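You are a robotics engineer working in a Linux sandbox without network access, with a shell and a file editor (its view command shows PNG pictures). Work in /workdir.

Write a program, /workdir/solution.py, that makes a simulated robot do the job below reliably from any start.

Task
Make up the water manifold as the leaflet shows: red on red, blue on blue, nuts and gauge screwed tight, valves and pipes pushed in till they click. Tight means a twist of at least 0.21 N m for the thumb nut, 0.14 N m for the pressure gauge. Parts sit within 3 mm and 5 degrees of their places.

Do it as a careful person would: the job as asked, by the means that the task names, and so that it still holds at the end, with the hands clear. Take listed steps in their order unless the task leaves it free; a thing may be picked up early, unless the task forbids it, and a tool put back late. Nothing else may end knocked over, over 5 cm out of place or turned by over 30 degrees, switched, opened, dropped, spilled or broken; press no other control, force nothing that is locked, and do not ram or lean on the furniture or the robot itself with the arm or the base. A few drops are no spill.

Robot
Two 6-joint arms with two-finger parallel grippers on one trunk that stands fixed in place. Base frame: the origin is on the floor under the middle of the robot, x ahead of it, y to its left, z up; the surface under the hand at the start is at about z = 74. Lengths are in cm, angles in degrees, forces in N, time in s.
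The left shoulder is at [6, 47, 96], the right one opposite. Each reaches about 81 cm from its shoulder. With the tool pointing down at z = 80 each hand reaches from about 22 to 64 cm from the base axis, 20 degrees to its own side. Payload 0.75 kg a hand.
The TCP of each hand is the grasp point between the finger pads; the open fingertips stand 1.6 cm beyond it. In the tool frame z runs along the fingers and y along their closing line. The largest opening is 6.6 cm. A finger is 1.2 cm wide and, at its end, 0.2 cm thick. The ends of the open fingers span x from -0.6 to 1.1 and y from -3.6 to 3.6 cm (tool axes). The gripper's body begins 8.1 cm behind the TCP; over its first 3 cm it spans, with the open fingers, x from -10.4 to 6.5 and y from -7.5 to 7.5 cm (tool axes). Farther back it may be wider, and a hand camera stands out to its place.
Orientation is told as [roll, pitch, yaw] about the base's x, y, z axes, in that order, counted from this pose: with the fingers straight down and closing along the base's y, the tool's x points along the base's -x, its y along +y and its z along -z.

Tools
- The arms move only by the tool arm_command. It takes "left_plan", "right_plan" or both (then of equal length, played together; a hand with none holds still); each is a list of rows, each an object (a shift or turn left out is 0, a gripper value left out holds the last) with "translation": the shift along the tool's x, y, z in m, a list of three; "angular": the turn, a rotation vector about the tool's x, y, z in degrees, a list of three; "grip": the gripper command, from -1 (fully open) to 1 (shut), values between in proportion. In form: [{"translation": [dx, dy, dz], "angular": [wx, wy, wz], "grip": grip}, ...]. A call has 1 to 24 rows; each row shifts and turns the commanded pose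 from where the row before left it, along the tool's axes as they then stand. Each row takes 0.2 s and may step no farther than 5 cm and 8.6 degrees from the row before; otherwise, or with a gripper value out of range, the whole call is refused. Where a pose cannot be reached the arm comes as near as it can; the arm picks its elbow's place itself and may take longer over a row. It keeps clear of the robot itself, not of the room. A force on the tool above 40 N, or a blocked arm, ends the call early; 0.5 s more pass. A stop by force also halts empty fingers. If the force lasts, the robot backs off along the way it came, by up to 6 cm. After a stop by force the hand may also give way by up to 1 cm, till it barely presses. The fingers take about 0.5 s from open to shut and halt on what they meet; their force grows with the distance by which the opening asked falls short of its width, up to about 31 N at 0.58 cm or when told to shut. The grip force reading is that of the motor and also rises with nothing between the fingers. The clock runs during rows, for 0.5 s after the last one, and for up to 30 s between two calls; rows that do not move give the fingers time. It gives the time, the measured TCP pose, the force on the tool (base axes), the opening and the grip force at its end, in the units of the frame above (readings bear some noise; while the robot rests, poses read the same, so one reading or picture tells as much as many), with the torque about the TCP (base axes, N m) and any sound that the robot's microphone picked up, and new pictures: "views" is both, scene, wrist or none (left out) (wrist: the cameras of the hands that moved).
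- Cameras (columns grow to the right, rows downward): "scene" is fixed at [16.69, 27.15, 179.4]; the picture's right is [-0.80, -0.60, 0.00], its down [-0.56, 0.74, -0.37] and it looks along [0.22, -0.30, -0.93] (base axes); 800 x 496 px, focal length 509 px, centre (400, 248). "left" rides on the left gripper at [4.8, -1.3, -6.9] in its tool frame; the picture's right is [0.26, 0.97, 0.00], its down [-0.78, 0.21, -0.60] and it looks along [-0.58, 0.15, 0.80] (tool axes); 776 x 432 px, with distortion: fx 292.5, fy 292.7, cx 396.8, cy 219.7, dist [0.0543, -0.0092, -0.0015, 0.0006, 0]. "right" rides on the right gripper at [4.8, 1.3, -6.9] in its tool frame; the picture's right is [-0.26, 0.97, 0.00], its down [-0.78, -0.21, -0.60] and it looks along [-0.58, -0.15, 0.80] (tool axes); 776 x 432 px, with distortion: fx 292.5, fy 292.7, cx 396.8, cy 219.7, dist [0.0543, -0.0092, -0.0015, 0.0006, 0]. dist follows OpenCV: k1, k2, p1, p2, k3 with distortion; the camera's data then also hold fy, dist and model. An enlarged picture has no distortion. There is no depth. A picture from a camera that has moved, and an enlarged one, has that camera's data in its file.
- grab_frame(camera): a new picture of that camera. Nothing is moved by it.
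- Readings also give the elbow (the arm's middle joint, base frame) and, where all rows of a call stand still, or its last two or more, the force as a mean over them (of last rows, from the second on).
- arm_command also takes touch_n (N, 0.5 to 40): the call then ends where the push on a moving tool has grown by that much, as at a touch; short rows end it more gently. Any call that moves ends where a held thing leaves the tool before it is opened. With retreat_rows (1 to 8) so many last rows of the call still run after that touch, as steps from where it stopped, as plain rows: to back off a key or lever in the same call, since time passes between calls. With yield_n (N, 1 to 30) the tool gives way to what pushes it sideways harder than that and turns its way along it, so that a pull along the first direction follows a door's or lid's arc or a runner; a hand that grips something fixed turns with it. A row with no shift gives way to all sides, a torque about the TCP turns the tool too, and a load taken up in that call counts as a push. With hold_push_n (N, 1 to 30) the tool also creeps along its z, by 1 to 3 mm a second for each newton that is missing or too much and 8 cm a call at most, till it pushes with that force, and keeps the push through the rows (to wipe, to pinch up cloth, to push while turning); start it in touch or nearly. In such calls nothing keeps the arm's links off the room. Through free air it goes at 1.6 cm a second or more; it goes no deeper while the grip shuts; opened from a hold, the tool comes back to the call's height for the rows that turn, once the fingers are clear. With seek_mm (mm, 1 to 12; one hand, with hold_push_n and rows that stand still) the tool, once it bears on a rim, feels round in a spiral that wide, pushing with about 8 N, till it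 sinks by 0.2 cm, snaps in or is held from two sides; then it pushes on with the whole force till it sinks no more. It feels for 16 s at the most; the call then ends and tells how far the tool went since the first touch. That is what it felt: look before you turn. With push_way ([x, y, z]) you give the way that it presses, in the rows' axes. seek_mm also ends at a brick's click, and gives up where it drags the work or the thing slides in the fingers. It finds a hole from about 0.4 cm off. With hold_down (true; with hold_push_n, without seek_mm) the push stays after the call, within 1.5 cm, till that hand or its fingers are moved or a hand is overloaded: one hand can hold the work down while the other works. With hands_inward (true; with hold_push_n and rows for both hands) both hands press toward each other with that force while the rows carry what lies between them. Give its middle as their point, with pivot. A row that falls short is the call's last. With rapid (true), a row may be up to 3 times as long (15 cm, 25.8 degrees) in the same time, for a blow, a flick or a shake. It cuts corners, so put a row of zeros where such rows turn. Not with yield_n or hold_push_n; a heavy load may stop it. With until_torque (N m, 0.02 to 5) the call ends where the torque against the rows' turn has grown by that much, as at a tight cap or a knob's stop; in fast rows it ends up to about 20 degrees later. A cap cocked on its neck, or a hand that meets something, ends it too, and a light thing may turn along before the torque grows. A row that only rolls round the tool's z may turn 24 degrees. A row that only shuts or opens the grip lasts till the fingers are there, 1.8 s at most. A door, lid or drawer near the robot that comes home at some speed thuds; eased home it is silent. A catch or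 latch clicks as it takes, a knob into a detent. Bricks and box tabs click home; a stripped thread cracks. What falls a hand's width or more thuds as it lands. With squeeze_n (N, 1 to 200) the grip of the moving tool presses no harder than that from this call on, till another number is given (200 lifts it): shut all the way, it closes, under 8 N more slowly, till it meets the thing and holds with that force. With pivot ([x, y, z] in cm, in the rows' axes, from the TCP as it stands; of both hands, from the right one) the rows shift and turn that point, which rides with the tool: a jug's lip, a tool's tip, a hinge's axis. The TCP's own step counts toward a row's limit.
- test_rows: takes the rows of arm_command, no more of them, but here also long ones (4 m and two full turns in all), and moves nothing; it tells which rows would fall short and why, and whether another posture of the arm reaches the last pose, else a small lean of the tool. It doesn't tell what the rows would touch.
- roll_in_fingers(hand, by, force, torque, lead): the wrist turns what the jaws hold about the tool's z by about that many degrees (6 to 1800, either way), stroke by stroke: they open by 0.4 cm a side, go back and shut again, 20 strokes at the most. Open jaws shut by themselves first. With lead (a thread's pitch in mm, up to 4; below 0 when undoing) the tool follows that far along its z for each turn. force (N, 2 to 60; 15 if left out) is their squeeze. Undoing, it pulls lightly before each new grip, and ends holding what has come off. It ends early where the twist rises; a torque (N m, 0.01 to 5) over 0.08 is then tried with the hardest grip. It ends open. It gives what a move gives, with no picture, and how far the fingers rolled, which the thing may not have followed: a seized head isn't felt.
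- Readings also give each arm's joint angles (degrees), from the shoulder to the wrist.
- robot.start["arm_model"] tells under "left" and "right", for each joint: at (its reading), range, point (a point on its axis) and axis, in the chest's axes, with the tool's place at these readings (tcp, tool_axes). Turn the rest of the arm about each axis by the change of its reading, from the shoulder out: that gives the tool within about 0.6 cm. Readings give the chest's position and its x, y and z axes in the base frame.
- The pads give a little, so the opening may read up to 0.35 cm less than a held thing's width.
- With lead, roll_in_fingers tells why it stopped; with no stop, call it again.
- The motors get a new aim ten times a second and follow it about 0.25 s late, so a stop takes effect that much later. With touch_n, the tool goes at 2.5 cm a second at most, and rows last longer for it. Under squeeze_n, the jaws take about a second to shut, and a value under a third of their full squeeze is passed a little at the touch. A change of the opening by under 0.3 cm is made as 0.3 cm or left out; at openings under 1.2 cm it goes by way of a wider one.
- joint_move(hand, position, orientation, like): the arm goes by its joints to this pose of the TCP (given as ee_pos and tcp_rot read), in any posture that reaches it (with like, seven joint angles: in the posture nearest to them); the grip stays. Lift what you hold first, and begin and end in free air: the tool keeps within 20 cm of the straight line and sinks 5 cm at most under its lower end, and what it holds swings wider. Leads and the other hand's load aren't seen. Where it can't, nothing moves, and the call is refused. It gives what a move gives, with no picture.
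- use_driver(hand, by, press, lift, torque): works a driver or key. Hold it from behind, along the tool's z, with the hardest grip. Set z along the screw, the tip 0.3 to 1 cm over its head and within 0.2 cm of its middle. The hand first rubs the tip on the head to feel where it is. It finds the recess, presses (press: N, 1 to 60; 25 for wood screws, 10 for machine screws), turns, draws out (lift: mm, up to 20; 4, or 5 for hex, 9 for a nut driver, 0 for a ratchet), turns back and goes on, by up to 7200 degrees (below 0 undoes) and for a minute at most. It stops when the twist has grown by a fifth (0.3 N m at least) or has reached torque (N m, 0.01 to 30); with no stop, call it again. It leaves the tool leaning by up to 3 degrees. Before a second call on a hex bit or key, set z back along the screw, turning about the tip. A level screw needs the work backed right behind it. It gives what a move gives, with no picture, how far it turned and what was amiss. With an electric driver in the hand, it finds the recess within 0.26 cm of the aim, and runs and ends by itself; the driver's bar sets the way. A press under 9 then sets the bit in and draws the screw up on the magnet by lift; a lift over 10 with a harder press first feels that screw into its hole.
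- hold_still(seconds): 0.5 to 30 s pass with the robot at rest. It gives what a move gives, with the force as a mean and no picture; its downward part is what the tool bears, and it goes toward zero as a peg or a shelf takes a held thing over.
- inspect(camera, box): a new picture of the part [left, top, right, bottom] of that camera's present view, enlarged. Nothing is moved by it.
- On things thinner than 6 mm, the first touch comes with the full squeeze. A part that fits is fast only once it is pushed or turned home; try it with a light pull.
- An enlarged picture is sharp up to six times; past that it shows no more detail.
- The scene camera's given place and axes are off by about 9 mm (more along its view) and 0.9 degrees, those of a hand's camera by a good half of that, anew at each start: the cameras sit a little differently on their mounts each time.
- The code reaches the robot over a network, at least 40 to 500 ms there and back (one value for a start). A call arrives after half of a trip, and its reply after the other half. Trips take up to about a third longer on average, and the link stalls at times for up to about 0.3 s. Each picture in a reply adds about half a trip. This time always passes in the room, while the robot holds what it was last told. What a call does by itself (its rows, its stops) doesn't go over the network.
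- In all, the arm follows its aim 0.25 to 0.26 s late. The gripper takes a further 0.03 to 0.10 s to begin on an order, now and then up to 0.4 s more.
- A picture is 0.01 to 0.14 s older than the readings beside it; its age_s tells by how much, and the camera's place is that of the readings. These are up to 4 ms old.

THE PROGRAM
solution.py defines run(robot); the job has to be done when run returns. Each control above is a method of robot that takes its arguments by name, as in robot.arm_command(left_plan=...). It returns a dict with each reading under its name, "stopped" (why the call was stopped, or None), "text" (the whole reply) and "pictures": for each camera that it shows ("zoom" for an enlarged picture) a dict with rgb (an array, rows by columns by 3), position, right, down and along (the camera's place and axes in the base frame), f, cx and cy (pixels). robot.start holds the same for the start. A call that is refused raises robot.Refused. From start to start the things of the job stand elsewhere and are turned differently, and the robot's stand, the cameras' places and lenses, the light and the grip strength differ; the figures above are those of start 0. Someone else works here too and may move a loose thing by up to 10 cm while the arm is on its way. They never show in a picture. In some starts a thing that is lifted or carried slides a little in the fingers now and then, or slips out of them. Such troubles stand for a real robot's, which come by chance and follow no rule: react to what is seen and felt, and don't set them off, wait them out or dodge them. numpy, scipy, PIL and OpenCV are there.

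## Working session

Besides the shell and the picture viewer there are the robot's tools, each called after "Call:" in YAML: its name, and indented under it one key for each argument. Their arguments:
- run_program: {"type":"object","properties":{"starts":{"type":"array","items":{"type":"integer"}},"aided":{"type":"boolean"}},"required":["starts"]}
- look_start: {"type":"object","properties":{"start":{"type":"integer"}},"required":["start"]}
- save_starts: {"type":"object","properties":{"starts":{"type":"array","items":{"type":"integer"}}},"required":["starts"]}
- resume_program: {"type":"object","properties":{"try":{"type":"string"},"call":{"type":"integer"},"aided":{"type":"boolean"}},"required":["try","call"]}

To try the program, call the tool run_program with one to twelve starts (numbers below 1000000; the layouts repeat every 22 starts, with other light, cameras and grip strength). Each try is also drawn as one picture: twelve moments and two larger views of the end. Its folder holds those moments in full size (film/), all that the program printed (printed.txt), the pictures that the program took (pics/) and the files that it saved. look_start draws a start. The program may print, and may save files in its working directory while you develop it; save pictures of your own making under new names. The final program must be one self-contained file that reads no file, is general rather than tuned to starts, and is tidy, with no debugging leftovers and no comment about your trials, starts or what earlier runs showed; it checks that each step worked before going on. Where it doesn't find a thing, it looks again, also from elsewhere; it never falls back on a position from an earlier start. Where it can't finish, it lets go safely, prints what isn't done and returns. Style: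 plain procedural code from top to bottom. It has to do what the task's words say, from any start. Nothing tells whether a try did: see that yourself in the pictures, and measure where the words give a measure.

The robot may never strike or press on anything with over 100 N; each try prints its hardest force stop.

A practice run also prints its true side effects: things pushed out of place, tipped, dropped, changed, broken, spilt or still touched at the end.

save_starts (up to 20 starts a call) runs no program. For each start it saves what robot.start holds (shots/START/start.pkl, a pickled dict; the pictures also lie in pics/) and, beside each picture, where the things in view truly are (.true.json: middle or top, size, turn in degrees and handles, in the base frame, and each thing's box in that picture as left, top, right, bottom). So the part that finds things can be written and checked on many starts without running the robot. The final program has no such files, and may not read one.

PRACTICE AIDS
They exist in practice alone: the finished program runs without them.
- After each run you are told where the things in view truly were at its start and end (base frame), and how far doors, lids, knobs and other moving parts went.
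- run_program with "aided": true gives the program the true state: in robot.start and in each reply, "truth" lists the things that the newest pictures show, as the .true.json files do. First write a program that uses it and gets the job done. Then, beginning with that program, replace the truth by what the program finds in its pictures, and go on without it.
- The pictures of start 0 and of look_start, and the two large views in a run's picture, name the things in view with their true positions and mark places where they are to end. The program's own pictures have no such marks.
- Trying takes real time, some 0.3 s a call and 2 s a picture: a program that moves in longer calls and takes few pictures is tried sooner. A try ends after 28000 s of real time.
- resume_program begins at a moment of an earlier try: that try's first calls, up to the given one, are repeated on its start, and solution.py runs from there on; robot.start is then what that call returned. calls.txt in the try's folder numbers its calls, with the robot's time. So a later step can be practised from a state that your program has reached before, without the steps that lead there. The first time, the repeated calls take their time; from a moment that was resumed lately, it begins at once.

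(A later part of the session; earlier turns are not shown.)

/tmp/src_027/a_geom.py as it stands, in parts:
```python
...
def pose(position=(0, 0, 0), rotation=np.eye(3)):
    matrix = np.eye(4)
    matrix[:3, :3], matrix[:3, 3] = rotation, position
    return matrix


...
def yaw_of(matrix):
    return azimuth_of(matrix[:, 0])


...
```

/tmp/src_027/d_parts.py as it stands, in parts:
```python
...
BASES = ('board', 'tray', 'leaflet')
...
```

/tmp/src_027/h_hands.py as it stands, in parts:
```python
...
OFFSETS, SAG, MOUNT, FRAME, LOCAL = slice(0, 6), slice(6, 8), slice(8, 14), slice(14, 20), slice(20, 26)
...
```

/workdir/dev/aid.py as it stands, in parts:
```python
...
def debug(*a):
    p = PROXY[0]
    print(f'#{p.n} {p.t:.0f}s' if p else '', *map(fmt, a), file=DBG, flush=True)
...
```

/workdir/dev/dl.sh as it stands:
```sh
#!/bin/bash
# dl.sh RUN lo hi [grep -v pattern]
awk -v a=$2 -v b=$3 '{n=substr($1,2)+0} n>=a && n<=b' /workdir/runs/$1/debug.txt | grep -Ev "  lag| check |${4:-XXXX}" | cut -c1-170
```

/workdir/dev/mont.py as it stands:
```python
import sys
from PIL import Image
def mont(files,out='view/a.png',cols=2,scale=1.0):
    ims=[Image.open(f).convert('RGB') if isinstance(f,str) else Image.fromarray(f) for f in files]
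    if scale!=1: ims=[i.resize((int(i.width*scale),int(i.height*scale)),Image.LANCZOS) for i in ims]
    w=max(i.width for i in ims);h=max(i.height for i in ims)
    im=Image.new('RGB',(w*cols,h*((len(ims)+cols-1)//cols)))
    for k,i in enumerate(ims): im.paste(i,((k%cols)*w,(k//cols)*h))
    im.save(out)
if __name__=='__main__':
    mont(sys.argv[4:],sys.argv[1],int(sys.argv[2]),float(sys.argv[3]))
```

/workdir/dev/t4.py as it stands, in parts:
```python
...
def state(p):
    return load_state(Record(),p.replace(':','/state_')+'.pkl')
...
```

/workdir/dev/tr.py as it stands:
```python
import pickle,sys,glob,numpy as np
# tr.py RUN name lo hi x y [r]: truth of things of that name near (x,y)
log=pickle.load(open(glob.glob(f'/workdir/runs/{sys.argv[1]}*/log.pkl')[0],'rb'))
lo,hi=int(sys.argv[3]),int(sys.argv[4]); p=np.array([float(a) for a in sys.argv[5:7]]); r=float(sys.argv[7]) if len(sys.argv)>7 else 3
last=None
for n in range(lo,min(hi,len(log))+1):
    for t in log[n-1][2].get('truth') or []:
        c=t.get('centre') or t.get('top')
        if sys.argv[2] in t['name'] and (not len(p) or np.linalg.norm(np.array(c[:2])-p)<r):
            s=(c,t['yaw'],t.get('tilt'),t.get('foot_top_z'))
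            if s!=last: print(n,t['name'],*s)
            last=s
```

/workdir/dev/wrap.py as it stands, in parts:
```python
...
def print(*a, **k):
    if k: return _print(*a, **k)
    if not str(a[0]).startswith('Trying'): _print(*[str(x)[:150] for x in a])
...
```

```bash
cd /workdir; cat > dev/ts.py <<'E'
import re,glob,sys,pickle,numpy as np,collections
R=collections.defaultdict(list)
for d in sorted(sum([glob.glob(f'runs/{p}*') for p in sys.argv[1:]],[])):
    log=pickle.load(open(d+'/log.pkl','rb'))
    for l in open(d+'/debug.txt'):
        m=re.match(r'#(\d+) \S+ trial (.*?) (True|False) (\S+) (\S+) (\S+) (\S+) \[(.*?)\] \[(.*?)\]',l)
        if not m or m[2].split()[-1] in('board','tray','leaflet'): continue
        n=int(m[1]); p=np.array(m[8].split(),float); kind=m[2].split()[-1]
        hand=log[n-1][0]=='arm_command'
        tr=[t for k in range(max(n-11,0) if not hand else n-1,n) for t in log[k][2].get('truth') or []]
        key={'bar':'bar','nut':'nut','valve':'valve','pipe':'pipe','header':'header','gauge':'gauge'}[kind]
        ds=[np.linalg.norm(np.array((t.get('centre') or t.get('top'))[:2])-p[:2]) for t in tr if key in t['name']]
        true=min(ds,default=99)<(6 if kind in('valve','pipe') else 3.5)
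        if m[3]=='True': R[kind,hand,true].append(f'{float(m[7]):.2f}/{float(m[5])/float(m[6]):.2f}/{float(m[6]):.0f}'+('' if true or kind=='gauge' else f'({d[5:8]}_{d[14:]}#{n})'))
for k in sorted(R): print(k,len(R[k]),' '.join(sorted(R[k])[:9]))
E
python3 dev/ts.py 025 026 027; grep -E "check bar|trial bar" runs/027_start49/debug.txt | head -12 | cut -c1-150
```

```text
('bar', False, np.True_) 7 0.62/0.54/37 0.63/0.46/37 0.63/0.54/37 0.67/0.60/36 0.68/0.60/37 0.68/0.67/36 0.71/0.64/36
('bar', True, np.False_) 2 0.49/0.59/11(027_49#326) 0.53/0.71/37(027_49#56)
('gauge', False, False) 14 0.80/0.73/13 0.95/0.73/21 0.98/0.81/21 1.00/0.58/23 1.00/0.58/23 1.00/0.66/22 1.00/0.66/25 1.00/0.68/25 1.00/0.73/24
('gauge', True, False) 1 0.95/0.59/34
('header', False, np.True_) 10 0.77/0.88/82 0.78/0.88/82 0.78/0.89/82 0.78/0.89/83 0.79/0.78/108 0.79/0.89/82 0.79/0.89/82 0.79/0.89/82 0.79/0.89/82
('nut', False, np.False_) 5 0.85/0.62/6(025_39#311) 0.86/0.55/8(027_45#731) 0.90/0.55/8(027_45#751) 1.00/0.72/9(027_46#274) 1.00/0.75/9(025_39#259)
('nut', False, np.True_) 4 0.94/0.71/8 1.00/0.71/8 1.00/0.75/8 1.00/0.76/8
('pipe', False, np.False_) 2 0.90/0.80/11(027_45#1493) 0.92/0.76/11(027_45#1473)
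('pipe', False, np.True_) 4 0.97/0.85/8 0.98/0.74/9 1.00/1.10/6 1.00/1.13/6
('valve', False, np.False_) 8 0.73/0.60/19(025_45#12) 0.76/0.57/20(027_45#12) 0.77/0.53/20(027_45#12) 0.78/0.58/20(025_45#12) 0.90/0.54/22(027_51#12) 0.91/0.77/21(027_37#876) 0.92/0.77/20(025_40#721) 0.97/0.48/10(027_51#606)
('valve', False, np.True_) 46 0.72/0.58/22 0.77/0.41/25 0.78/0.52/23 0.79/0.42/23 0.80/0.44/11 0.81/0.47/10 0.82/0.54/18 0.83/0.58/20 0.83/0.60/9
('valve', True, np.False_) 3 0.46/0.27/21(027_50#1261) 0.46/0.28/21(027_50#1195) 0.48/0.27/21(027_50#1091)
#12 6s check bar 14.82 40.47 0.58
#12 6s check bar -13.43 44.68 0.37
#12 6s trial bar False None 63.54 84.51 0.39 [ 77.92 -64.21  75.39] [ 1.   -0.01 -0.07]
#12 6s trial bar False None 63.43 84.53 0.39 [ 77.99 -63.11  75.29] [1.   0.01 0.02]
#12 6s trial bar False None 62.62 84.90 0.39 [ 77.91 -64.31  75.26] [1.   0.01 0.07]
#12 6s trial bar False None 62.41 84.16 0.38 [ 77.97 -63.01  75.38] [ 1.    0.02 -0.05]
#12 6s trial bar False None 60.54 85.87 0.36 [ 47.62 -63.41  75.28] [1.   0.01 0.03]
#12 6s trial bar False None 60.31 85.83 0.35 [ 47.6  -64.71  75.24] [ 1.   -0.    0.01]
#12 6s trial bar False None 63.54 84.51 0.39 [ 77.92 -64.21  75.39] [ 1.   -0.01 -0.07]
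#12 6s trial bar False None 63.43 84.53 0.39 [ 77.99 -63.11  75.29] [1.   0.01 0.02]
#12 6s trial bar False None 62.62 84.90 0.39 [ 77.91 -64.31  75.26] [1.   0.01 0.07]
#12 6s trial bar False None 62.41 84.16 0.38 [ 77.97 -63.01  75.38] [ 1.    0.02 -0.05]
```

```bash
cd /workdir; for s in 33 35 37 41 45 46; do echo "-- $s $(tail -1 runs/027_start$s/calls.txt | cut -c1-30)"; grep -E "SETBACK" runs/027_start$s/debug.txt | cut -c1-90 | sed 's/== SETBACK//' | tr '\n' ';'; echo; done; bash dev/dl.sh 027_start45 710 760 "settle|look |trial.*False" | cut -c1-150 | head -30
```

```text
-- 33 990 2050.7 s inspect
#752 1622s  the red valve is not where it was;
-- 35 1040 2027.5 s inspect
#257 518s  the bar slipped out of the fingers;
-- 37 1294 2486.2 s inspect
#45 127s  the blue valve slipped out of the fingers;#861 1744s  the blue valve slipped out of the fingers;#1053 2092s  the blue pipe is not seen in the hand;#1115 2192s  the blue pipe is not seen in the hand;
-- 41 1327 2599.8 s inspect
#747 1574s  the red valve slipped out of the fingers;#900 1849s  the blue valve is not home;#1166 2333s  the blue pipe is not seen in the hand;#1215 2425s  the blue pipe did not go in;
-- 45 1644 2924.4 s inspect
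#412 775s  the board gets no nearer to its place;#663 1192s  the bar is not where it was;#716 1276s  the nut is not where it was;#736 1310s  the nut is not where it was;#756 1338s  the nut is not where it was;#880 1598s  the fingers did not get round the nut;#1136 2134s  the fingers did not get round the blue valve;#1458 2641s  the blue pipe is not where it was;#1478 2670s  the blue pipe is not where it was;
-- 46 981 1851.3 s inspect
#259 496s  the nut is not where it was;
#715 1275s   focus nut 105 0.00 [-0.39  0.31  0.    0.   -0.    0.13]
#716 1276s   focus nut 105 0.00 [-0.48  0.45 -0.   -0.    0.   -0.06]
#716 1276s == SETBACK the nut is not where it was
#731 1288s trial nut True None 4.60 8.40 0.86 [ 58.93 -26.7   77.91] [-0.  1.  0.]
#731 1288s == survey; lost []
#731 1288s == route nut right 60.49 [ 58.93 -26.7   77.91] lean 24.81
#735 1309s   focus nut 90 0.00 [-0.46  0.07  0.03 -1.66 -0.42  1.55]
#736 1310s   focus nut 149 0.00 [ -0.55   0.23   0.38 -30.53  -8.56  -5.21]
#736 1310s == SETBACK the nut is not where it was
#751 1322s trial nut True None 4.59 8.36 0.90 [ 58.92 -26.73  77.91] [-0.  1.  0.]
#751 1322s == survey; lost []
#751 1322s == route nut left 17.24 [59.6  36.58 76.4 ] lean 40.00
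#755 1337s   focus nut 69 0.00 [-0.79  0.35  0.    0.    0.    0.04]
#756 1338s   focus nut 69 0.00 [-0.81  0.37  0.    0.    0.   -0.05]
#756 1338s == SETBACK the nut is not where it was
```

```bash
cd /workdir; python3 dev/mont.py view/a.png 2 1.0 runs/027_start45/v0715.jpg runs/027_start45/v0735.jpg  runs/027_start45/v0755.jpg runs/027_start45/v1457.jpg runs/027_start46/v0258.jpg runs/027_start37/v1053.jpg 2>&1 | tail -1; bash dev/dl.sh 027_start45 714 716 | grep look;  bash dev/dl.sh 027_start45 754 756 | grep look
```

```text
#715 1275s look 303 0.35 [0. 0. 0. 0. 0. 0.]
#716 1276s look 301 0.35 [0. 0. 0. 0. 0. 0.]
#755 1337s look 538 0.28 [0. 0. 0. 0. 0. 0.]
#756 1338s look 540 0.27 [0. 0. 0. 0. 0. 0.]
```

View /workdir/view/a.png

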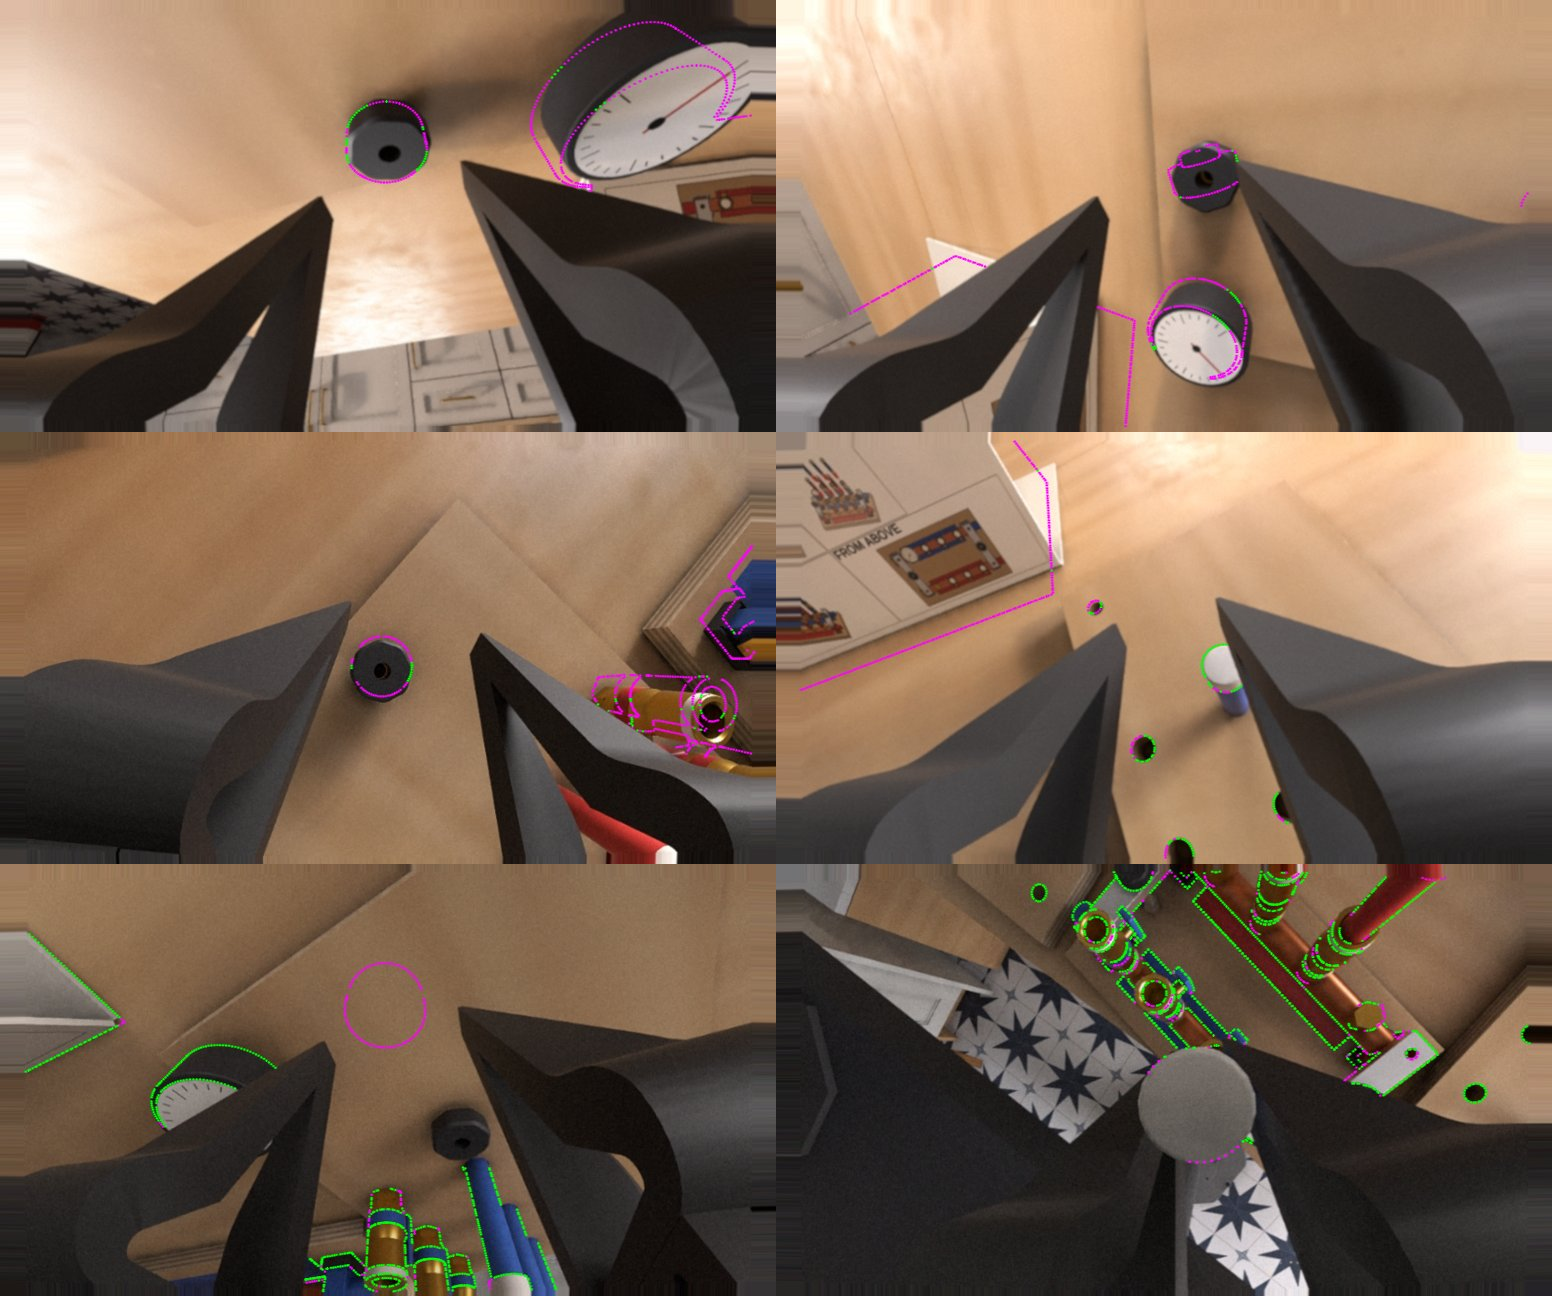

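```bash
cd /workdir; cat > /tmp/q1.py <<'E'
exec(open('/workdir/dev/t4.py').read())
import glob
ns=sorted(int(f.split('_')[-1][:-4]) for f in glob.glob('runs/027_start45/state_*'))
for n in ns:
    if n>900 or (n>40 and n<380): continue
    job=state(f'027_start45:{n}')
    print(n,'cam',job.camera[:3,3].round(1),'|',*[f'{t.kind[0]} {t.pose[:2,3].round(1)} {yaw_of(t.pose):.1f}' for t in job.things if t.kind in BASES],'z',[a.errors[FRAME][2].round(1) for a in job.arms])
E
python3 /tmp/q1.py | sed 's/np.float64//g'; python3 dev/tr.py 027_start45 "tray" 1 900 | head -20; grep -E "==" runs/027_start45/debug.txt | awk '{n=substr($1,2)+0} n>=560 && n<720' | cut -c1-130
```

```text
32 cam [ 30.4  39.  177.4] | b [41.4  8.3] -0.2 l [67.8  7.6] -9.4 t [44.7 46.3] -0.8 t [ 44.2 -34.4] 0.4 z [(0.2), (-0.1)]
427 cam [ 30.2  39.  177. ] | b [47.8  7.2] -29.8 l [68.  8.] -9.5 t [45.5 46. ] -0.9 t [ 44.6 -34.6] -0.1 z [(0.0), (-0.1)]
530 cam [ 30.2  38.9 176.9] | b [33.8  5.9] -95.4 l [68.  8.] -9.5 t [45.4 45.9] -1.0 t [ 44.5 -34.6] -0.2 z [(0.1), (-0.0)]
563 cam [ 30.2  38.9 176.9] | b [33.1  6. ] -94.9 l [68.  8.] -9.5 t [45.4 45.9] -1.0 t [ 44.5 -34.6] -0.2 z [(0.1), (-0.0)]
567 cam [ 30.2  38.9 176.9] | b [33.1  6. ] -94.9 l [68.  8.] -9.5 t [45.4 45.9] -1.0 t [ 44.5 -34.6] -0.2 z [(0.1), (-0.0)]
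608 cam [ 30.2  38.9 176.9] | b [33.4  5.8] -94.3 l [68.  8.] -9.5 t [45.4 45.9] -1.0 t [ 44.5 -34.6] -0.2 z [(0.0), (-0.0)]
612 cam [ 30.2  38.9 176.9] | b [33.4  5.8] -94.6 l [68.  8.] -9.5 t [45.4 45.9] -1.0 t [ 44.5 -34.6] -0.2 z [(0.0), (-0.0)]
649 cam [ 30.2  38.9 176.9] | b [33.5  5.9] -95.0 l [68.  8.] -9.5 t [45.4 45.9] -1.0 t [ 44.5 -34.6] -0.2 z [(0.0), (-0.0)]
656 cam [ 30.2  38.9 176.9] | b [33.5  5.9] -94.9 l [68.  8.] -9.5 t [45.4 45.9] -1.0 t [ 44.5 -34.6] -0.2 z [(0.0), (-0.0)]
678 cam [ 30.1  39.  176.8] | b [33.9  5.7] -95.4 l [68.2  7.8] -9.5 t [45.6 45.9] -0.9 t [ 44.7 -34.8] -0.3 z [(0.0), (-0.0)]
703 cam [ 30.1  39.  176.8] | b [33.7  5.9] -95.4 l [68.2  7.8] -9.5 t [45.6 45.9] -0.9 t [ 44.7 -34.8] -0.3 z [(0.1), (-0.0)]
709 cam [ 30.1  39.  176.8] | b [33.6  5.9] -95.4 l [68.2  7.8] -9.5 t [45.6 45.9] -0.9 t [ 44.7 -34.8] -0.3 z [(0.1), (-0.0)]
731 cam [ 30.   39.  176.8] | b [34.   5.7] -95.4 l [68.3  7.8] -9.6 t [45.7 45.9] -1.0 t [ 44.7 -34.7] -0.4 z [(0.1), (-0.0)]
751 cam [ 30.   39.  176.8] | b [34.   5.7] -95.5 l [68.3  7.8] -9.6 t [45.7 45.9] -1.0 t [ 44.7 -34.7] -0.4 z [(0.1), (-0.0)]
771 cam [ 30.   39.  176.8] | b [34.1  5.7] -95.5 l [68.3  7.8] -9.6 t [45.8 45.8] -1.0 t [ 44.7 -34.8] -0.4 z [(0.1), (-0.0)]
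802 cam [ 30.   39.  176.8] | b [33.5  5.8] -95.1 l [68.3  7.8] -9.6 t [45.8 45.8] -1.0 t [ 44.7 -34.8] -0.4 z [(0.1), (-0.0)]
858 cam [ 30.   39.  176.8] | b [33.5  6. ] -95.3 l [68.3  7.8] -9.6 t [45.8 45.8] -1.0 t [ 44.7 -34.8] -0.4 z [(0.2), (-0.0)]
895 cam [ 30.   39.  176.9] | b [33.9  6. ] -95.3 l [68.2  7.9] -9.7 t [45.7 46. ] -1.0 t [ 44.6 -34.6] -0.6 z [(0.2), (-0.0)]
#567 1019s == put blue header False [-0.16  0.03  0.12 -0.38  0.58 -0.08]
#567 1019s == route red header left 0.29 [45.42 45.89 76.4 ] lean 0.00
#612 1096s == put red header False [-0.08  0.01  0.15 -0.27  0.44 -0.05]
#612 1096s == route bar right 4.86 [ 52.3  -23.05  76.4 ] lean 10.00
#656 1171s == put bar False [ 0.01  0.03  0.15  0.1  -0.16  0.72]
#656 1171s == route bar left 1.49 [52.94 34.29 76.4 ] lean 10.00
#663 1192s == SETBACK the bar is not where it was
#678 1203s == survey; lost []
#678 1203s == route bar left 3.37 [53.1  34.2  76.41] lean 20.00
#709 1256s == put bar False [ 0.    0.    0.1   0.24 -0.06  0.31]
#709 1256s == route nut right 15.26 [ 58.68 -25.82  76.4 ] lean 20.00
#716 1276s == SETBACK the nut is not where it was
```

```bash
cd /workdir; cat > /tmp/q1.py <<'E'
exec(open('/workdir/dev/t4.py').read())
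np.set_printoptions(linewidth=200,precision=1)
for n in (32,427,530,656,709,858,1020):
    try: job=state(f'027_start45:{n}')
    except Exception: continue
    for a in job.arms: print(n,a.name[0],a.errors[:20], np.sqrt(np.diag(a.covariance))[:8].round(2).tolist())
E
python3 /tmp/q1.py | sed 's/np.float64//g'; python3 - <<'E'
import pickle
log=pickle.load(open('/workdir/runs/027_start45/log.pkl','rb'))
for n in (3,418,669,722):
    print(n,[(t['name'][:12],t.get('centre')[:2],t['yaw']) for t in log[n-1][2].get('truth') or [] if any(k in t['name'] for k in('board','header','nut'))])
E
grep -E "slide|SETB|stopped in" runs/027_start45/debug.txt | head -30 | cut -c1-130
```

```text
32 l [ 0.4 -0.1  0.4 -2.6  0.5 -0.5 -0.  -0.  -0.4 -0.5 -0.4  0.6 -0.2 -0.2 -1.7  0.4  0.2  0.   0.   0.4] [0.55, 0.43, 0.71, 0.3, 0.75, 0.55, 0.23, 0.5]
32 r [ 0.9 -0.1  0.1 -3.2  0.2  2.3  0.2  0.1  0.1 -0.5  0.2  0.4 -0.2  0.6 -2.3 -0.2 -0.1 -0.1 -0.  -0.1] [0.54, 0.47, 0.79, 0.3, 0.67, 0.5, 0.19, 0.5]
427 l [ 0.4 -0.1  0.3 -2.6  0.7 -0.5 -0.1  0.2 -0.4 -0.6 -0.4  0.3 -0.2 -0.2 -1.8  0.2  0.   0.   0.   0.5] [0.47, 0.24, 0.19, 0.08, 0.07, 0.16, 0.09, 0.23]
427 r [ 1.  -0.2  0.4 -2.8  0.2  2.1  0.2 -0.   0.1 -0.5  0.2  0.1 -0.6  0.6 -2.1 -0.3 -0.1 -0.2 -0.  -0. ] [0.47, 0.29, 0.24, 0.1, 0.08, 0.15, 0.12, 0.3]
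530 l [ 0.4 -0.   0.2 -2.5  0.7 -0.4 -0.1  0.1 -0.4 -0.6 -0.4  0.3 -0.2 -0.3 -1.7  0.2  0.1 -0.   0.   0.5] [0.47, 0.24, 0.19, 0.08, 0.07, 0.16, 0.09, 0.22]
530 r [ 1.  -0.   0.3 -2.9  0.2  2.   0.1 -0.2  0.1 -0.5  0.2  0.  -0.6  0.6 -2.1 -0.2 -0.  -0.1 -0.1 -0.1] [0.47, 0.28, 0.22, 0.08, 0.07, 0.14, 0.11, 0.27]
656 l [ 0.4  0.   0.1 -2.5  0.7 -0.5 -0.1  0.1 -0.4 -0.6 -0.4  0.2 -0.2 -0.2 -1.8  0.2  0.  -0.   0.1  0.5] [0.47, 0.21, 0.17, 0.07, 0.07, 0.16, 0.09, 0.21]
656 r [ 1.   0.2 -0.  -2.8  0.2  2.1 -0.   0.1  0.1 -0.5  0.2 -0.  -0.6  0.6 -2.1 -0.4 -0.  -0.3 -0.  -0. ] [0.47, 0.25, 0.19, 0.06, 0.07, 0.14, 0.1, 0.25]
709 l [ 0.2  0.   0.1 -2.5  0.7 -0.6 -0.1  0.1 -0.4 -0.6 -0.4  0.3 -0.2 -0.2 -1.6  0.3  0.1  0.   0.1  0.5] [0.47, 0.2, 0.16, 0.07, 0.06, 0.16, 0.08, 0.2]
709 r [ 1.   0.2 -0.  -2.8  0.2  2.1 -0.   0.1  0.1 -0.5  0.2 -0.  -0.6  0.6 -2.1 -0.4 -0.  -0.3 -0.  -0. ] [0.47, 0.25, 0.19, 0.06, 0.07, 0.14, 0.1, 0.25]
858 l [ 0.1  0.4 -0.2 -2.5  0.7 -0.7 -0.2 -0.  -0.4 -0.6 -0.4  0.2 -0.3 -0.1 -1.4  0.4  0.2 -0.   0.   0.5] [0.47, 0.19, 0.14, 0.06, 0.06, 0.15, 0.07, 0.2]
858 r [ 1.   0.2 -0.  -2.8  0.2  2.1 -0.   0.1  0.1 -0.5  0.2 -0.  -0.6  0.6 -2.1 -0.4 -0.  -0.3 -0.  -0. ] [0.47, 0.25, 0.19, 0.06, 0.07, 0.14, 0.1, 0.25]
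1020 l [ 0.1  0.4 -0.2 -2.5  0.7 -0.7 -0.2 -0.  -0.4 -0.6 -0.4  0.2 -0.3 -0.1 -1.4  0.4  0.2 -0.   0.   0.5] [0.47, 0.19, 0.14, 0.06, 0.06, 0.15, 0.07, 0.2]
1020 r [ 1.1  0.   0.1 -2.7  0.2  2.  -0.1  0.3  0.2 -0.5  0.2 -0.1 -0.8  0.7 -2.  -0.6 -0.3 -0.4  0.1 -0.1] [0.47, 0.23, 0.17, 0.05, 0.06, 0.13, 0.09, 0.23]
3 [('manifold bac', [43.9, 8.6], 0.0), ('hot header', [47.8, 46.5], -1.0), ('cold header', [47.2, -34.0], 0.0), ('thumb nut', [61.0, 37.3], -91.0)]
418 [('manifold bac', [49.6, 7.8], -30.0), ('hot header', [47.8, 46.5], -1.0), ('cold header', [47.2, -34.0], 0.0), ('thumb nut', [61.0, 37.3], -91.0)]
669 [('manifold bac', [35.6, 6.4], -95.0), ('hot header', [30.1, 6.1], -95.0), ('cold header', [41.0, 5.2], -95.0), ('thumb nut', [61.0, 37.3], -91.0)]
722 [('manifold bac', [35.6, 6.4], -95.0), ('hot header', [30.1, 6.1], -95.0), ('cold header', [41.0, 5.2], -95.0), ('thumb nut', [61.0, 37.3], -91.0)]
#32 80s == slide? [41.39  8.35] -0.21 here 570.19 ('left', 1, 144, array([32.65,  5.98]), -100)
#86 202s == slide? [41.39  8.35] -0.21 here 557.17 ('left', 1, 144, array([32.65,  5.98]), -100)
#151 319s == slide? [41.39  8.35] -0.21 here 557.21 ('left', 1, 144, array([32.65,  5.98]), -100)
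#227 461s == slide? [41.39  8.35] -0.21 here 524.86 ('left', 1, 144, array([32.65,  5.98]), -100)
#291 575s == slide? [41.39  8.35] -0.21 here 525.62 ('left', 1, 144, array([32.65,  5.98]), -100)
#357 689s == slide? [41.39  8.35] -0.21 here 526.63 ('left', 1, 144, array([32.65,  5.98]), -100)
#372 720s == arm_command stopped: stopped in row 4 (left hand): the force on the tool passed its limit at 40 N (the readings are f
#377 726s == slide? [50.12  7.63] -22.91 here 941.57 ('left', 1, 138, array([32.65,  5.98]), -100)
#388 742s == arm_command stopped: stopped in row 5 (left hand): the force on the tool passed its limit at 40 N (the readings are f
#393 748s == slide? [52.01  5.93] -24.32 here 959.78 ('left', 0, 137, array([32.65,  4.73]), -85)
#412 775s == SETBACK the board gets no nearer to its place
#427 787s == slide? [47.79  7.23] -29.83 here 610.64 ('left', 0, 124, array([33.26,  5.68]), -80)
#452 853s == slide? [46.09  7.2 ] -29.68 here 556.16 ('left', 1, 119, array([33.26,  5.68]), -95)
#470 878s == slide? [48.1  6. ] -34.39 here 570.46 ('right', 2, 113, array([33.26,  5.68]), -95)
#493 920s == slide? [43.51  5.42] -54.03 here 502.71 ('right', 2, 96, array([33.26,  5.68]), -95)
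#515 950s == slide? [33.27  5.94] -94.88 here 71.64 None
#663 1192s == SETBACK the bar is not where it was
#716 1276s == SETBACK the nut is not where it was
#736 1310s == SETBACK the nut is not where it was
#756 1338s == SETBACK the nut is not where it was
#852 1550s == arm_command stopped: stopped in row 22 (left hand): the torque grew by the amount asked; the commanded pose is now t
#880 1598s == arm_command stopped: stopped in row 4 (right hand): the force on the tool passed its limit at 40 N (the readings are
#880 1598s == SETBACK the fingers did not get round the nut
#1010 1866s == arm_command stopped: stopped in row 11 (right hand): the torque grew by the amount asked; the commanded pose is now
#1106 2086s == arm_command stopped: stopped in row 10 (left hand): the torque grew by the amount asked; the commanded pose is now 
#1136 2134s == SETBACK the fingers did not get round the blue valve
#1458 2641s == SETBACK the blue pipe is not where it was
#1478 2670s == SETBACK the blue pipe is not where it was
```

```bash
cd /workdir; cat dev/aid.py dev/wrap.py dev/n1.py dev/build.sh; sed -n 24,75p src/d_parts.py; sed -n 103,116p src/d_parts.py; sed -n 130,190p src/d_parts.py
```

```text
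import pickle, time
np.set_printoptions(precision=2, suppress=True, linewidth=200)
LOG = []
class Proxy:
    def __init__(s, robot): PROXY[0] = s; s.r = robot; s.start = robot.start; s.Refused = robot.Refused; s.n = 0; s.t = 0
    def __getattr__(s, name):
        def call(**k):
            r = getattr(s.r, name)(**k); s.n += 1; s.t = r.get('time_s', s.t)
            LOG.append((name, k, {a: b for a, b in r.items() if a != 'pictures'}))
            if r.get('stopped') or r.get('heard'): say(name, 'stopped:', r.get('stopped'), 'heard:', r.get('heard'))
            return r
        return call
KIND = {'manifold backboard': 'board', 'hot header': 'header', 'cold header': 'header', 'clamp bar': 'bar', 'shutoff valve': 'valve', 'branch pipe': 'pipe', 'thumb nut': 'nut'}
def world_from_truth(truth):
    g = lambda n: [t for t in truth if t['name'] == n][0]
    things = [make_thing('table', None, pose((0, 0, 74)))]
    b = g('manifold backboard'); things.append(make_thing('board', None, flat_pose(*b['centre'][:2], 74, b['yaw'])))
    for n, c in (('hot header', RED), ('cold header', BLUE)):
        h = g(n); tray = make_thing('tray', c, flat_pose(*h['centre'][:2], 74, h['yaw']) @ pose((-.65, 0, 0))); things.append(tray)
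        for kind, slot, hole in tray_slots(c):
            t = make_thing(kind, c if kind in ('header', 'valve', 'pipe') else None, tray.pose @ slot); t.base = tray; things.append(t)
    return things
def overlay(view, group, others=(), scale=1):
    im = cv2.resize(view.rgb, None, fx=scale, fy=scale, interpolation=cv2.INTER_CUBIC) if scale != 1 else view.rgb.copy()
    e = visible_edges(view, group, others, most=4000)
    if len(e.points):
        o, s = edge_offsets(view, e, 2)
        ok = ((np.abs(o) < 1.3) & (s > 0)).any(1)
        for u, k in zip(e.pixels, ok):
            c = ((u + .5) * scale - .5)
            cv2.circle(im, (int(c[0] * 16), int(c[1] * 16)), 10 if scale < 2 else 16, (0, 255, 0) if k else (255, 0, 255), -1, cv2.LINE_AA, 4)
    return im
def zoom_at(job, arm, point, half=40):
    cam = camera_pose(arm, arm.errors); p = job.robot.start['pictures'][arm.name]
    u = cv2.projectPoints(apply(inverse(cam), point)[None].astype(float), np.zeros(3), np.zeros(3), np.array([[p['f'], 0, p['cx']], [0, p['fy'], p['cy']], [0, 0, 1]]), np.array(p['dist']))[0].ravel()
    b = [int(np.clip(u[0] - half * 1.8, 0, 776 - half * 3.6)), int(np.clip(u[1] - half, 0, 432 - half * 2))]
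    v = make_view(job.robot.inspect(camera=arm.name, box=b + [b[0] + int(half * 3.6), b[1] + 2 * half])['pictures']['zoom'])
    v.pose = cam @ inverse(arm.read @ arm.mount) @ v.pose
    return v

import sys
DBG = open('debug.txt', 'w') if 'OFFLINE' not in globals() else sys.stdout
PROXY = [None]
def fmt(a):
    if isinstance(a, float): return '%.2f' % a
    return str(a)
def debug(*a):
    p = PROXY[0]
    print(f'#{p.n} {p.t:.0f}s' if p else '', *map(fmt, a), file=DBG, flush=True)
def say(*a):
    p = PROXY[0]
    debug('==', *a)
    if a[0] == 'SETBACK': SETBACKS.append(f'#{p.n} {str(a[1])[:60]}' if p else '')
SETBACKS = []
SHAPES = {id(shape_of(k, c)): (k, c) for k in SOLIDS for c in ((RED, BLUE) if k in ('header', 'valve', 'pipe', 'tray') else (-1, 1) if 'finger' in k else (None,))}
def snap(view, group, others=(), more=None):
    if PROXY[0]:
        raw = view.rgb
        with open('cases.pkl', 'ab') as f: pickle.dump((PROXY[0].n, more, view.pose, [(getattr(t, 'kind', None) or SHAPES[id(t.shape)][0], getattr(t, 'colour', None) or SHAPES[id(t.shape)][1], t.pose) for t in group], [(t.kind, t.colour, t.pose) for t in others], LOG[-1][2].get('truth')), f)
        if more: view.rgb = getattr(view, 'drawn', raw)
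        view.drawn = overlay(view, group, others); view.rgb = raw
        cv2.imwrite(f'v{PROXY[0].n:04d}.jpg', view.drawn[..., ::-1], [1, 85])
def save_state(job):
    r, job.robot = job.robot, None
    pickle.dump(job, open(f'state_{r.n}.pkl', 'wb')); job.robot = r
def load_state(robot, path):
    job = pickle.load(open('/workdir/runs/' + path, 'rb')); job.robot = robot; job.heard = ''
    robot.n = int(path.split('_')[-1][:-4])
    for t in job.things: t.shape = shape_of(t.kind, t.colour); t.pose = pose(t.pose[:3, 3], Rotation.from_matrix(t.pose[:3, :3]).as_matrix())
    for a in job.arms:
        if not hasattr(a, 'failures'): a.failures, a.target = [], None
        if not hasattr(a, 'lag_covariance'): a.lag_covariance = lag_doubt(.5); a.play = PLAY.copy()
    return job


_run, _print = run, print
def print(*a, **k):
    if k: return _print(*a, **k)
    if not str(a[0]).startswith('Trying'): _print(*[str(x)[:150] for x in a])
def run(robot):
    p = Proxy(robot)
    try:
        _run(p)
    finally:
        pickle.dump(LOG, open('log.pkl', 'wb'))
        _print('cpu %.0f' % time.process_time(), len(SETBACKS), 'setbacks:', '; '.join(SETBACKS[:5]))
exec(open('/workdir/dev/lib2.py').read())
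def cases(run):
    f=open(glob.glob(f'runs/{run}*/cases.pkl')[0],'rb')
    while True:
        try: yield pickle.load(f)
        except EOFError: return
@cache
def pic_paths(run):
    log=pickle.load(open(glob.glob(f'runs/{run}*/log.pkl')[0],'rb'))
    ps=sorted([p for p in glob.glob(f'runs/{run}*/pics/*.png') if ('left' in p or 'right' in p) and '/000_' not in p],key=lambda p:int(os.path.basename(p).split('_')[0]))
    ns=[n for n,(a,k,r) in enumerate(log,1) if k.get('views')=='wrist']
    assert len(ps)==len(ns),(len(ps),len(ns))
    return dict(zip(ns,ps))
def case_view(run,n,vpose):
    p=pic_paths(run)[n]; j=json.load(open(p[:-4]+'.json'))
    v=make_view(dict(j,rgb=np.array(Image.open(p).convert('RGB')))); v.pose=vpose; return v
def case(run,n,more=None):
    for c in cases(run):
        if c[0]==n and c[1]==more: return case_view(run,n,c[2]),[make_thing(*t) for t in c[3]],[make_thing(*t) for t in c[4]],c[5]
#!/bin/bash
# usage: build.sh [extra dev files...]
cd /workdir; cat src/*.py "$@" > solution.py; python3 -c "import ast;ast.parse(open('/workdir/solution.py').read())" && wc -l solution.py
def board_solids(_):
    top = BOARD_HEIGHT
    solids = [box((-16.5, 16.5), (-10, 10), (0, top), WOOD)]
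    solids += [box((-10, 10), (side * 3.125, side * 7.875), (top, top + 0.02), colour) for colour, side in SIDE.items()]
    for x in (-STUD_X, STUD_X):
        solids += [lathe([(0.35, top, ANY), (0.35, STUD_TOP - 1.35, STEEL), (0.38, STUD_TOP - 1.3, STEEL),
                          (0.38, STUD_TOP - 0.2, STEEL), (0.27, STUD_TOP, STEEL), (0, STUD_TOP, STEEL)], (x, 0, 0)),
                   prism(polygon(6, 0.68), top, top + 0.6, ANY, (x, 0, 0))]
        for y in (-ROW_Y, ROW_Y):
            for side in (-1, 1):
                solids += [box((x - 1.52, x + 1.52), (y + side * 1.67, y + side * 2.0), (top, top + 0.94), BLACK),
                           box((x + side * 1.18, x + side * 1.52), (y - 2.0, y + 2.0), (top, top + 0.94), BLACK)]
    return solids


def header_solids(colour):
    axis = (0, 0, 2.6)
    solids = [lathe([(1.2, -11.75, COPPER), (1.2, 11.75, COPPER)], axis, ALONG_X),
              lathe([(1.1, 13.85, colour), (1.1, 16.1, colour), (0, 16.1, colour)], axis, ALONG_X),
              prism(polygon(6, 1.25, 30), -14.7, -13.85, BRASS, axis, ALONG_X)]
    for x in (-STUD_X, STUD_X):
        solids += [box((x - 1.06, x + 1.06), (-1.55, 1.55), (0, BLOCK_HEIGHT), colour),
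                   lathe([(0.3, BLOCK_HEIGHT, colour), (0.3, 4.6, colour), (0.15, 4.8, colour), (0, 4.8, colour)], (x, 0, 0))]
    solids += [socket(3.2, PORT_TOP, (x, 0, 0)) for x in PORT_X]
    if colour == RED:
        return solids + [prism(polygon(6, 1.1, 30), 3.4, 5.1, BRASS, (GAUGE_X, 0, 0))]
    top = GAUGE_PORT_TOP
    return solids + [lathe([(1.07, 3.2, BRASS), (1.07, top, BRASS), (0.77, top, BRASS), (0.65, top - 0.12, BORE),
                            (0.65, top - 1.2, BORE), (0, top - 1.2, BORE)], (GAUGE_X, 0, 0))]


def valve_solids(colour):
    return [lathe([(0, 0, COPPER), (0.75, 0, COPPER), (0.75, 2.0, COPPER)]), prism(polygon(6, 1.2), 2.0, 3.2, BRASS),
            lathe([(1.2, 3.2, BRASS), (1.2, 3.64, colour), (1.2, 4.55, BRASS)]), socket(4.55, VALVE_TOP),
            box((-0.6, 0.6), (-2.4, -1.9), (2.68, 5.9), colour),
            lathe([(0.47, -1.9, BRASS), (0.47, -1.1, BRASS)], (0, 0, 4.1), ALONG_Y)]


def pipe_solids(colour):
    return [lathe([(0, 0, colour), (0.75, 0, colour), (0.75, 8.86, WHITE), (0.92, 8.86, WHITE), (0.92, 10, WHITE), (0, 10, WHITE)])]


def nut_solids(_):
    return [lathe([(0.42, 0, BRASS), (0.85, 0, BRASS), (0.85, 0.5, BLACK), (1.51, 0.5, BLACK), (1.51, 1.55, BLACK),
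                   (1.39, 1.7, BLACK), (0, 1.7, BLACK)]), dark_hole(0.42, 0, 0, -0.02)]


def bar_solids(_):
    holes = ((0.4, -ROW_Y), (0.46, 0), (0.4, ROW_Y))
    return [box((-1.2, 1.2), (-6.8, 6.8), (0, 1.2), STEEL)] + [dark_hole(r, 0, y, top) for r, y in holes for top in (-0.02, 1.2)]




# A finger's cross-sections from its tip back: z, its least and greatest x, and its inner and outer face.
FINGER = np.array([(1.6, -0.16, 0.82, 0, 0.15), (-3.2, -1.89, 1.82, 0.46, 2.1), (-3.8, -2.1, 2.2, 0.52, 2.2),
                   (-4.6, -2.4, 3.0, 0.6, 2.6), (-5.9, -2.7, 3.0, 0.7, 2.6), (-8.1, -2.3, 2.5, 0.7, 2.6)])
PAD, CAMERA = np.array([0.2, 0, 0.7]), np.array([4.8, 0, -6.9])


def finger_solids(side, tip_material=HAND):
    outlines = [rectangle(row[1:3], side * row[3:]) for row in FINGER]
    return [prism(outlines[i], FINGER[i, 0], FINGER[i + 1, 0], HAND if i else tip_material, top_outline=outlines[i + 1])
            for i in range(len(FINGER) - 1)]


                  depth=0.0, seat=None, lost=False)


def name_of(thing):
    return NAMES[thing.colour] + thing.kind


def centre_of(thing):
    return apply(thing.pose, (thing.shape.low + thing.shape.high) / 2)


def root_of(thing):
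    return thing if thing.base is None else root_of(thing.base)


def is_lost(thing):
    return thing.lost or (thing.base is not None and is_lost(thing.base))


def lift_off(thing):
    """Notes that a thing no longer rests where it did."""
    if thing.seat:
        thing.seat.part, thing.seat.fast, thing.seat.done = None, False, False
    thing.base, thing.seat = None, None


def lose(thing):
    lift_off(thing)
    thing.lost = True


def come_to_rest(part, place):
    """Notes on what a part rests, how deep in it, and which way up."""
    part.base, part.depth, part.attitude, part.seat = place.base, place.depth, part.pose[:3, :3], place.seat
    if place.seat:
        place.seat.part = part


def rolled_down(at):
    """A lying valve's pose once it has rolled till its handle touches the ground."""
    dip = np.degrees(np.arctan2(at[2, 1], abs(at[2, 0])))
    return at @ flat_pose(0, 0, 0, np.copysign(1, at[2, 0]) * (dip - HANDLE_DIP))


def of_kind(job, kind):
    return [thing for thing in job.things if thing.kind == kind]


def index_of(things, thing):
    return next(index for index, other in enumerate(things) if other is thing)


def without(things, left_out):
    return [thing for thing in things if not any(thing is other for other in left_out)]
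```

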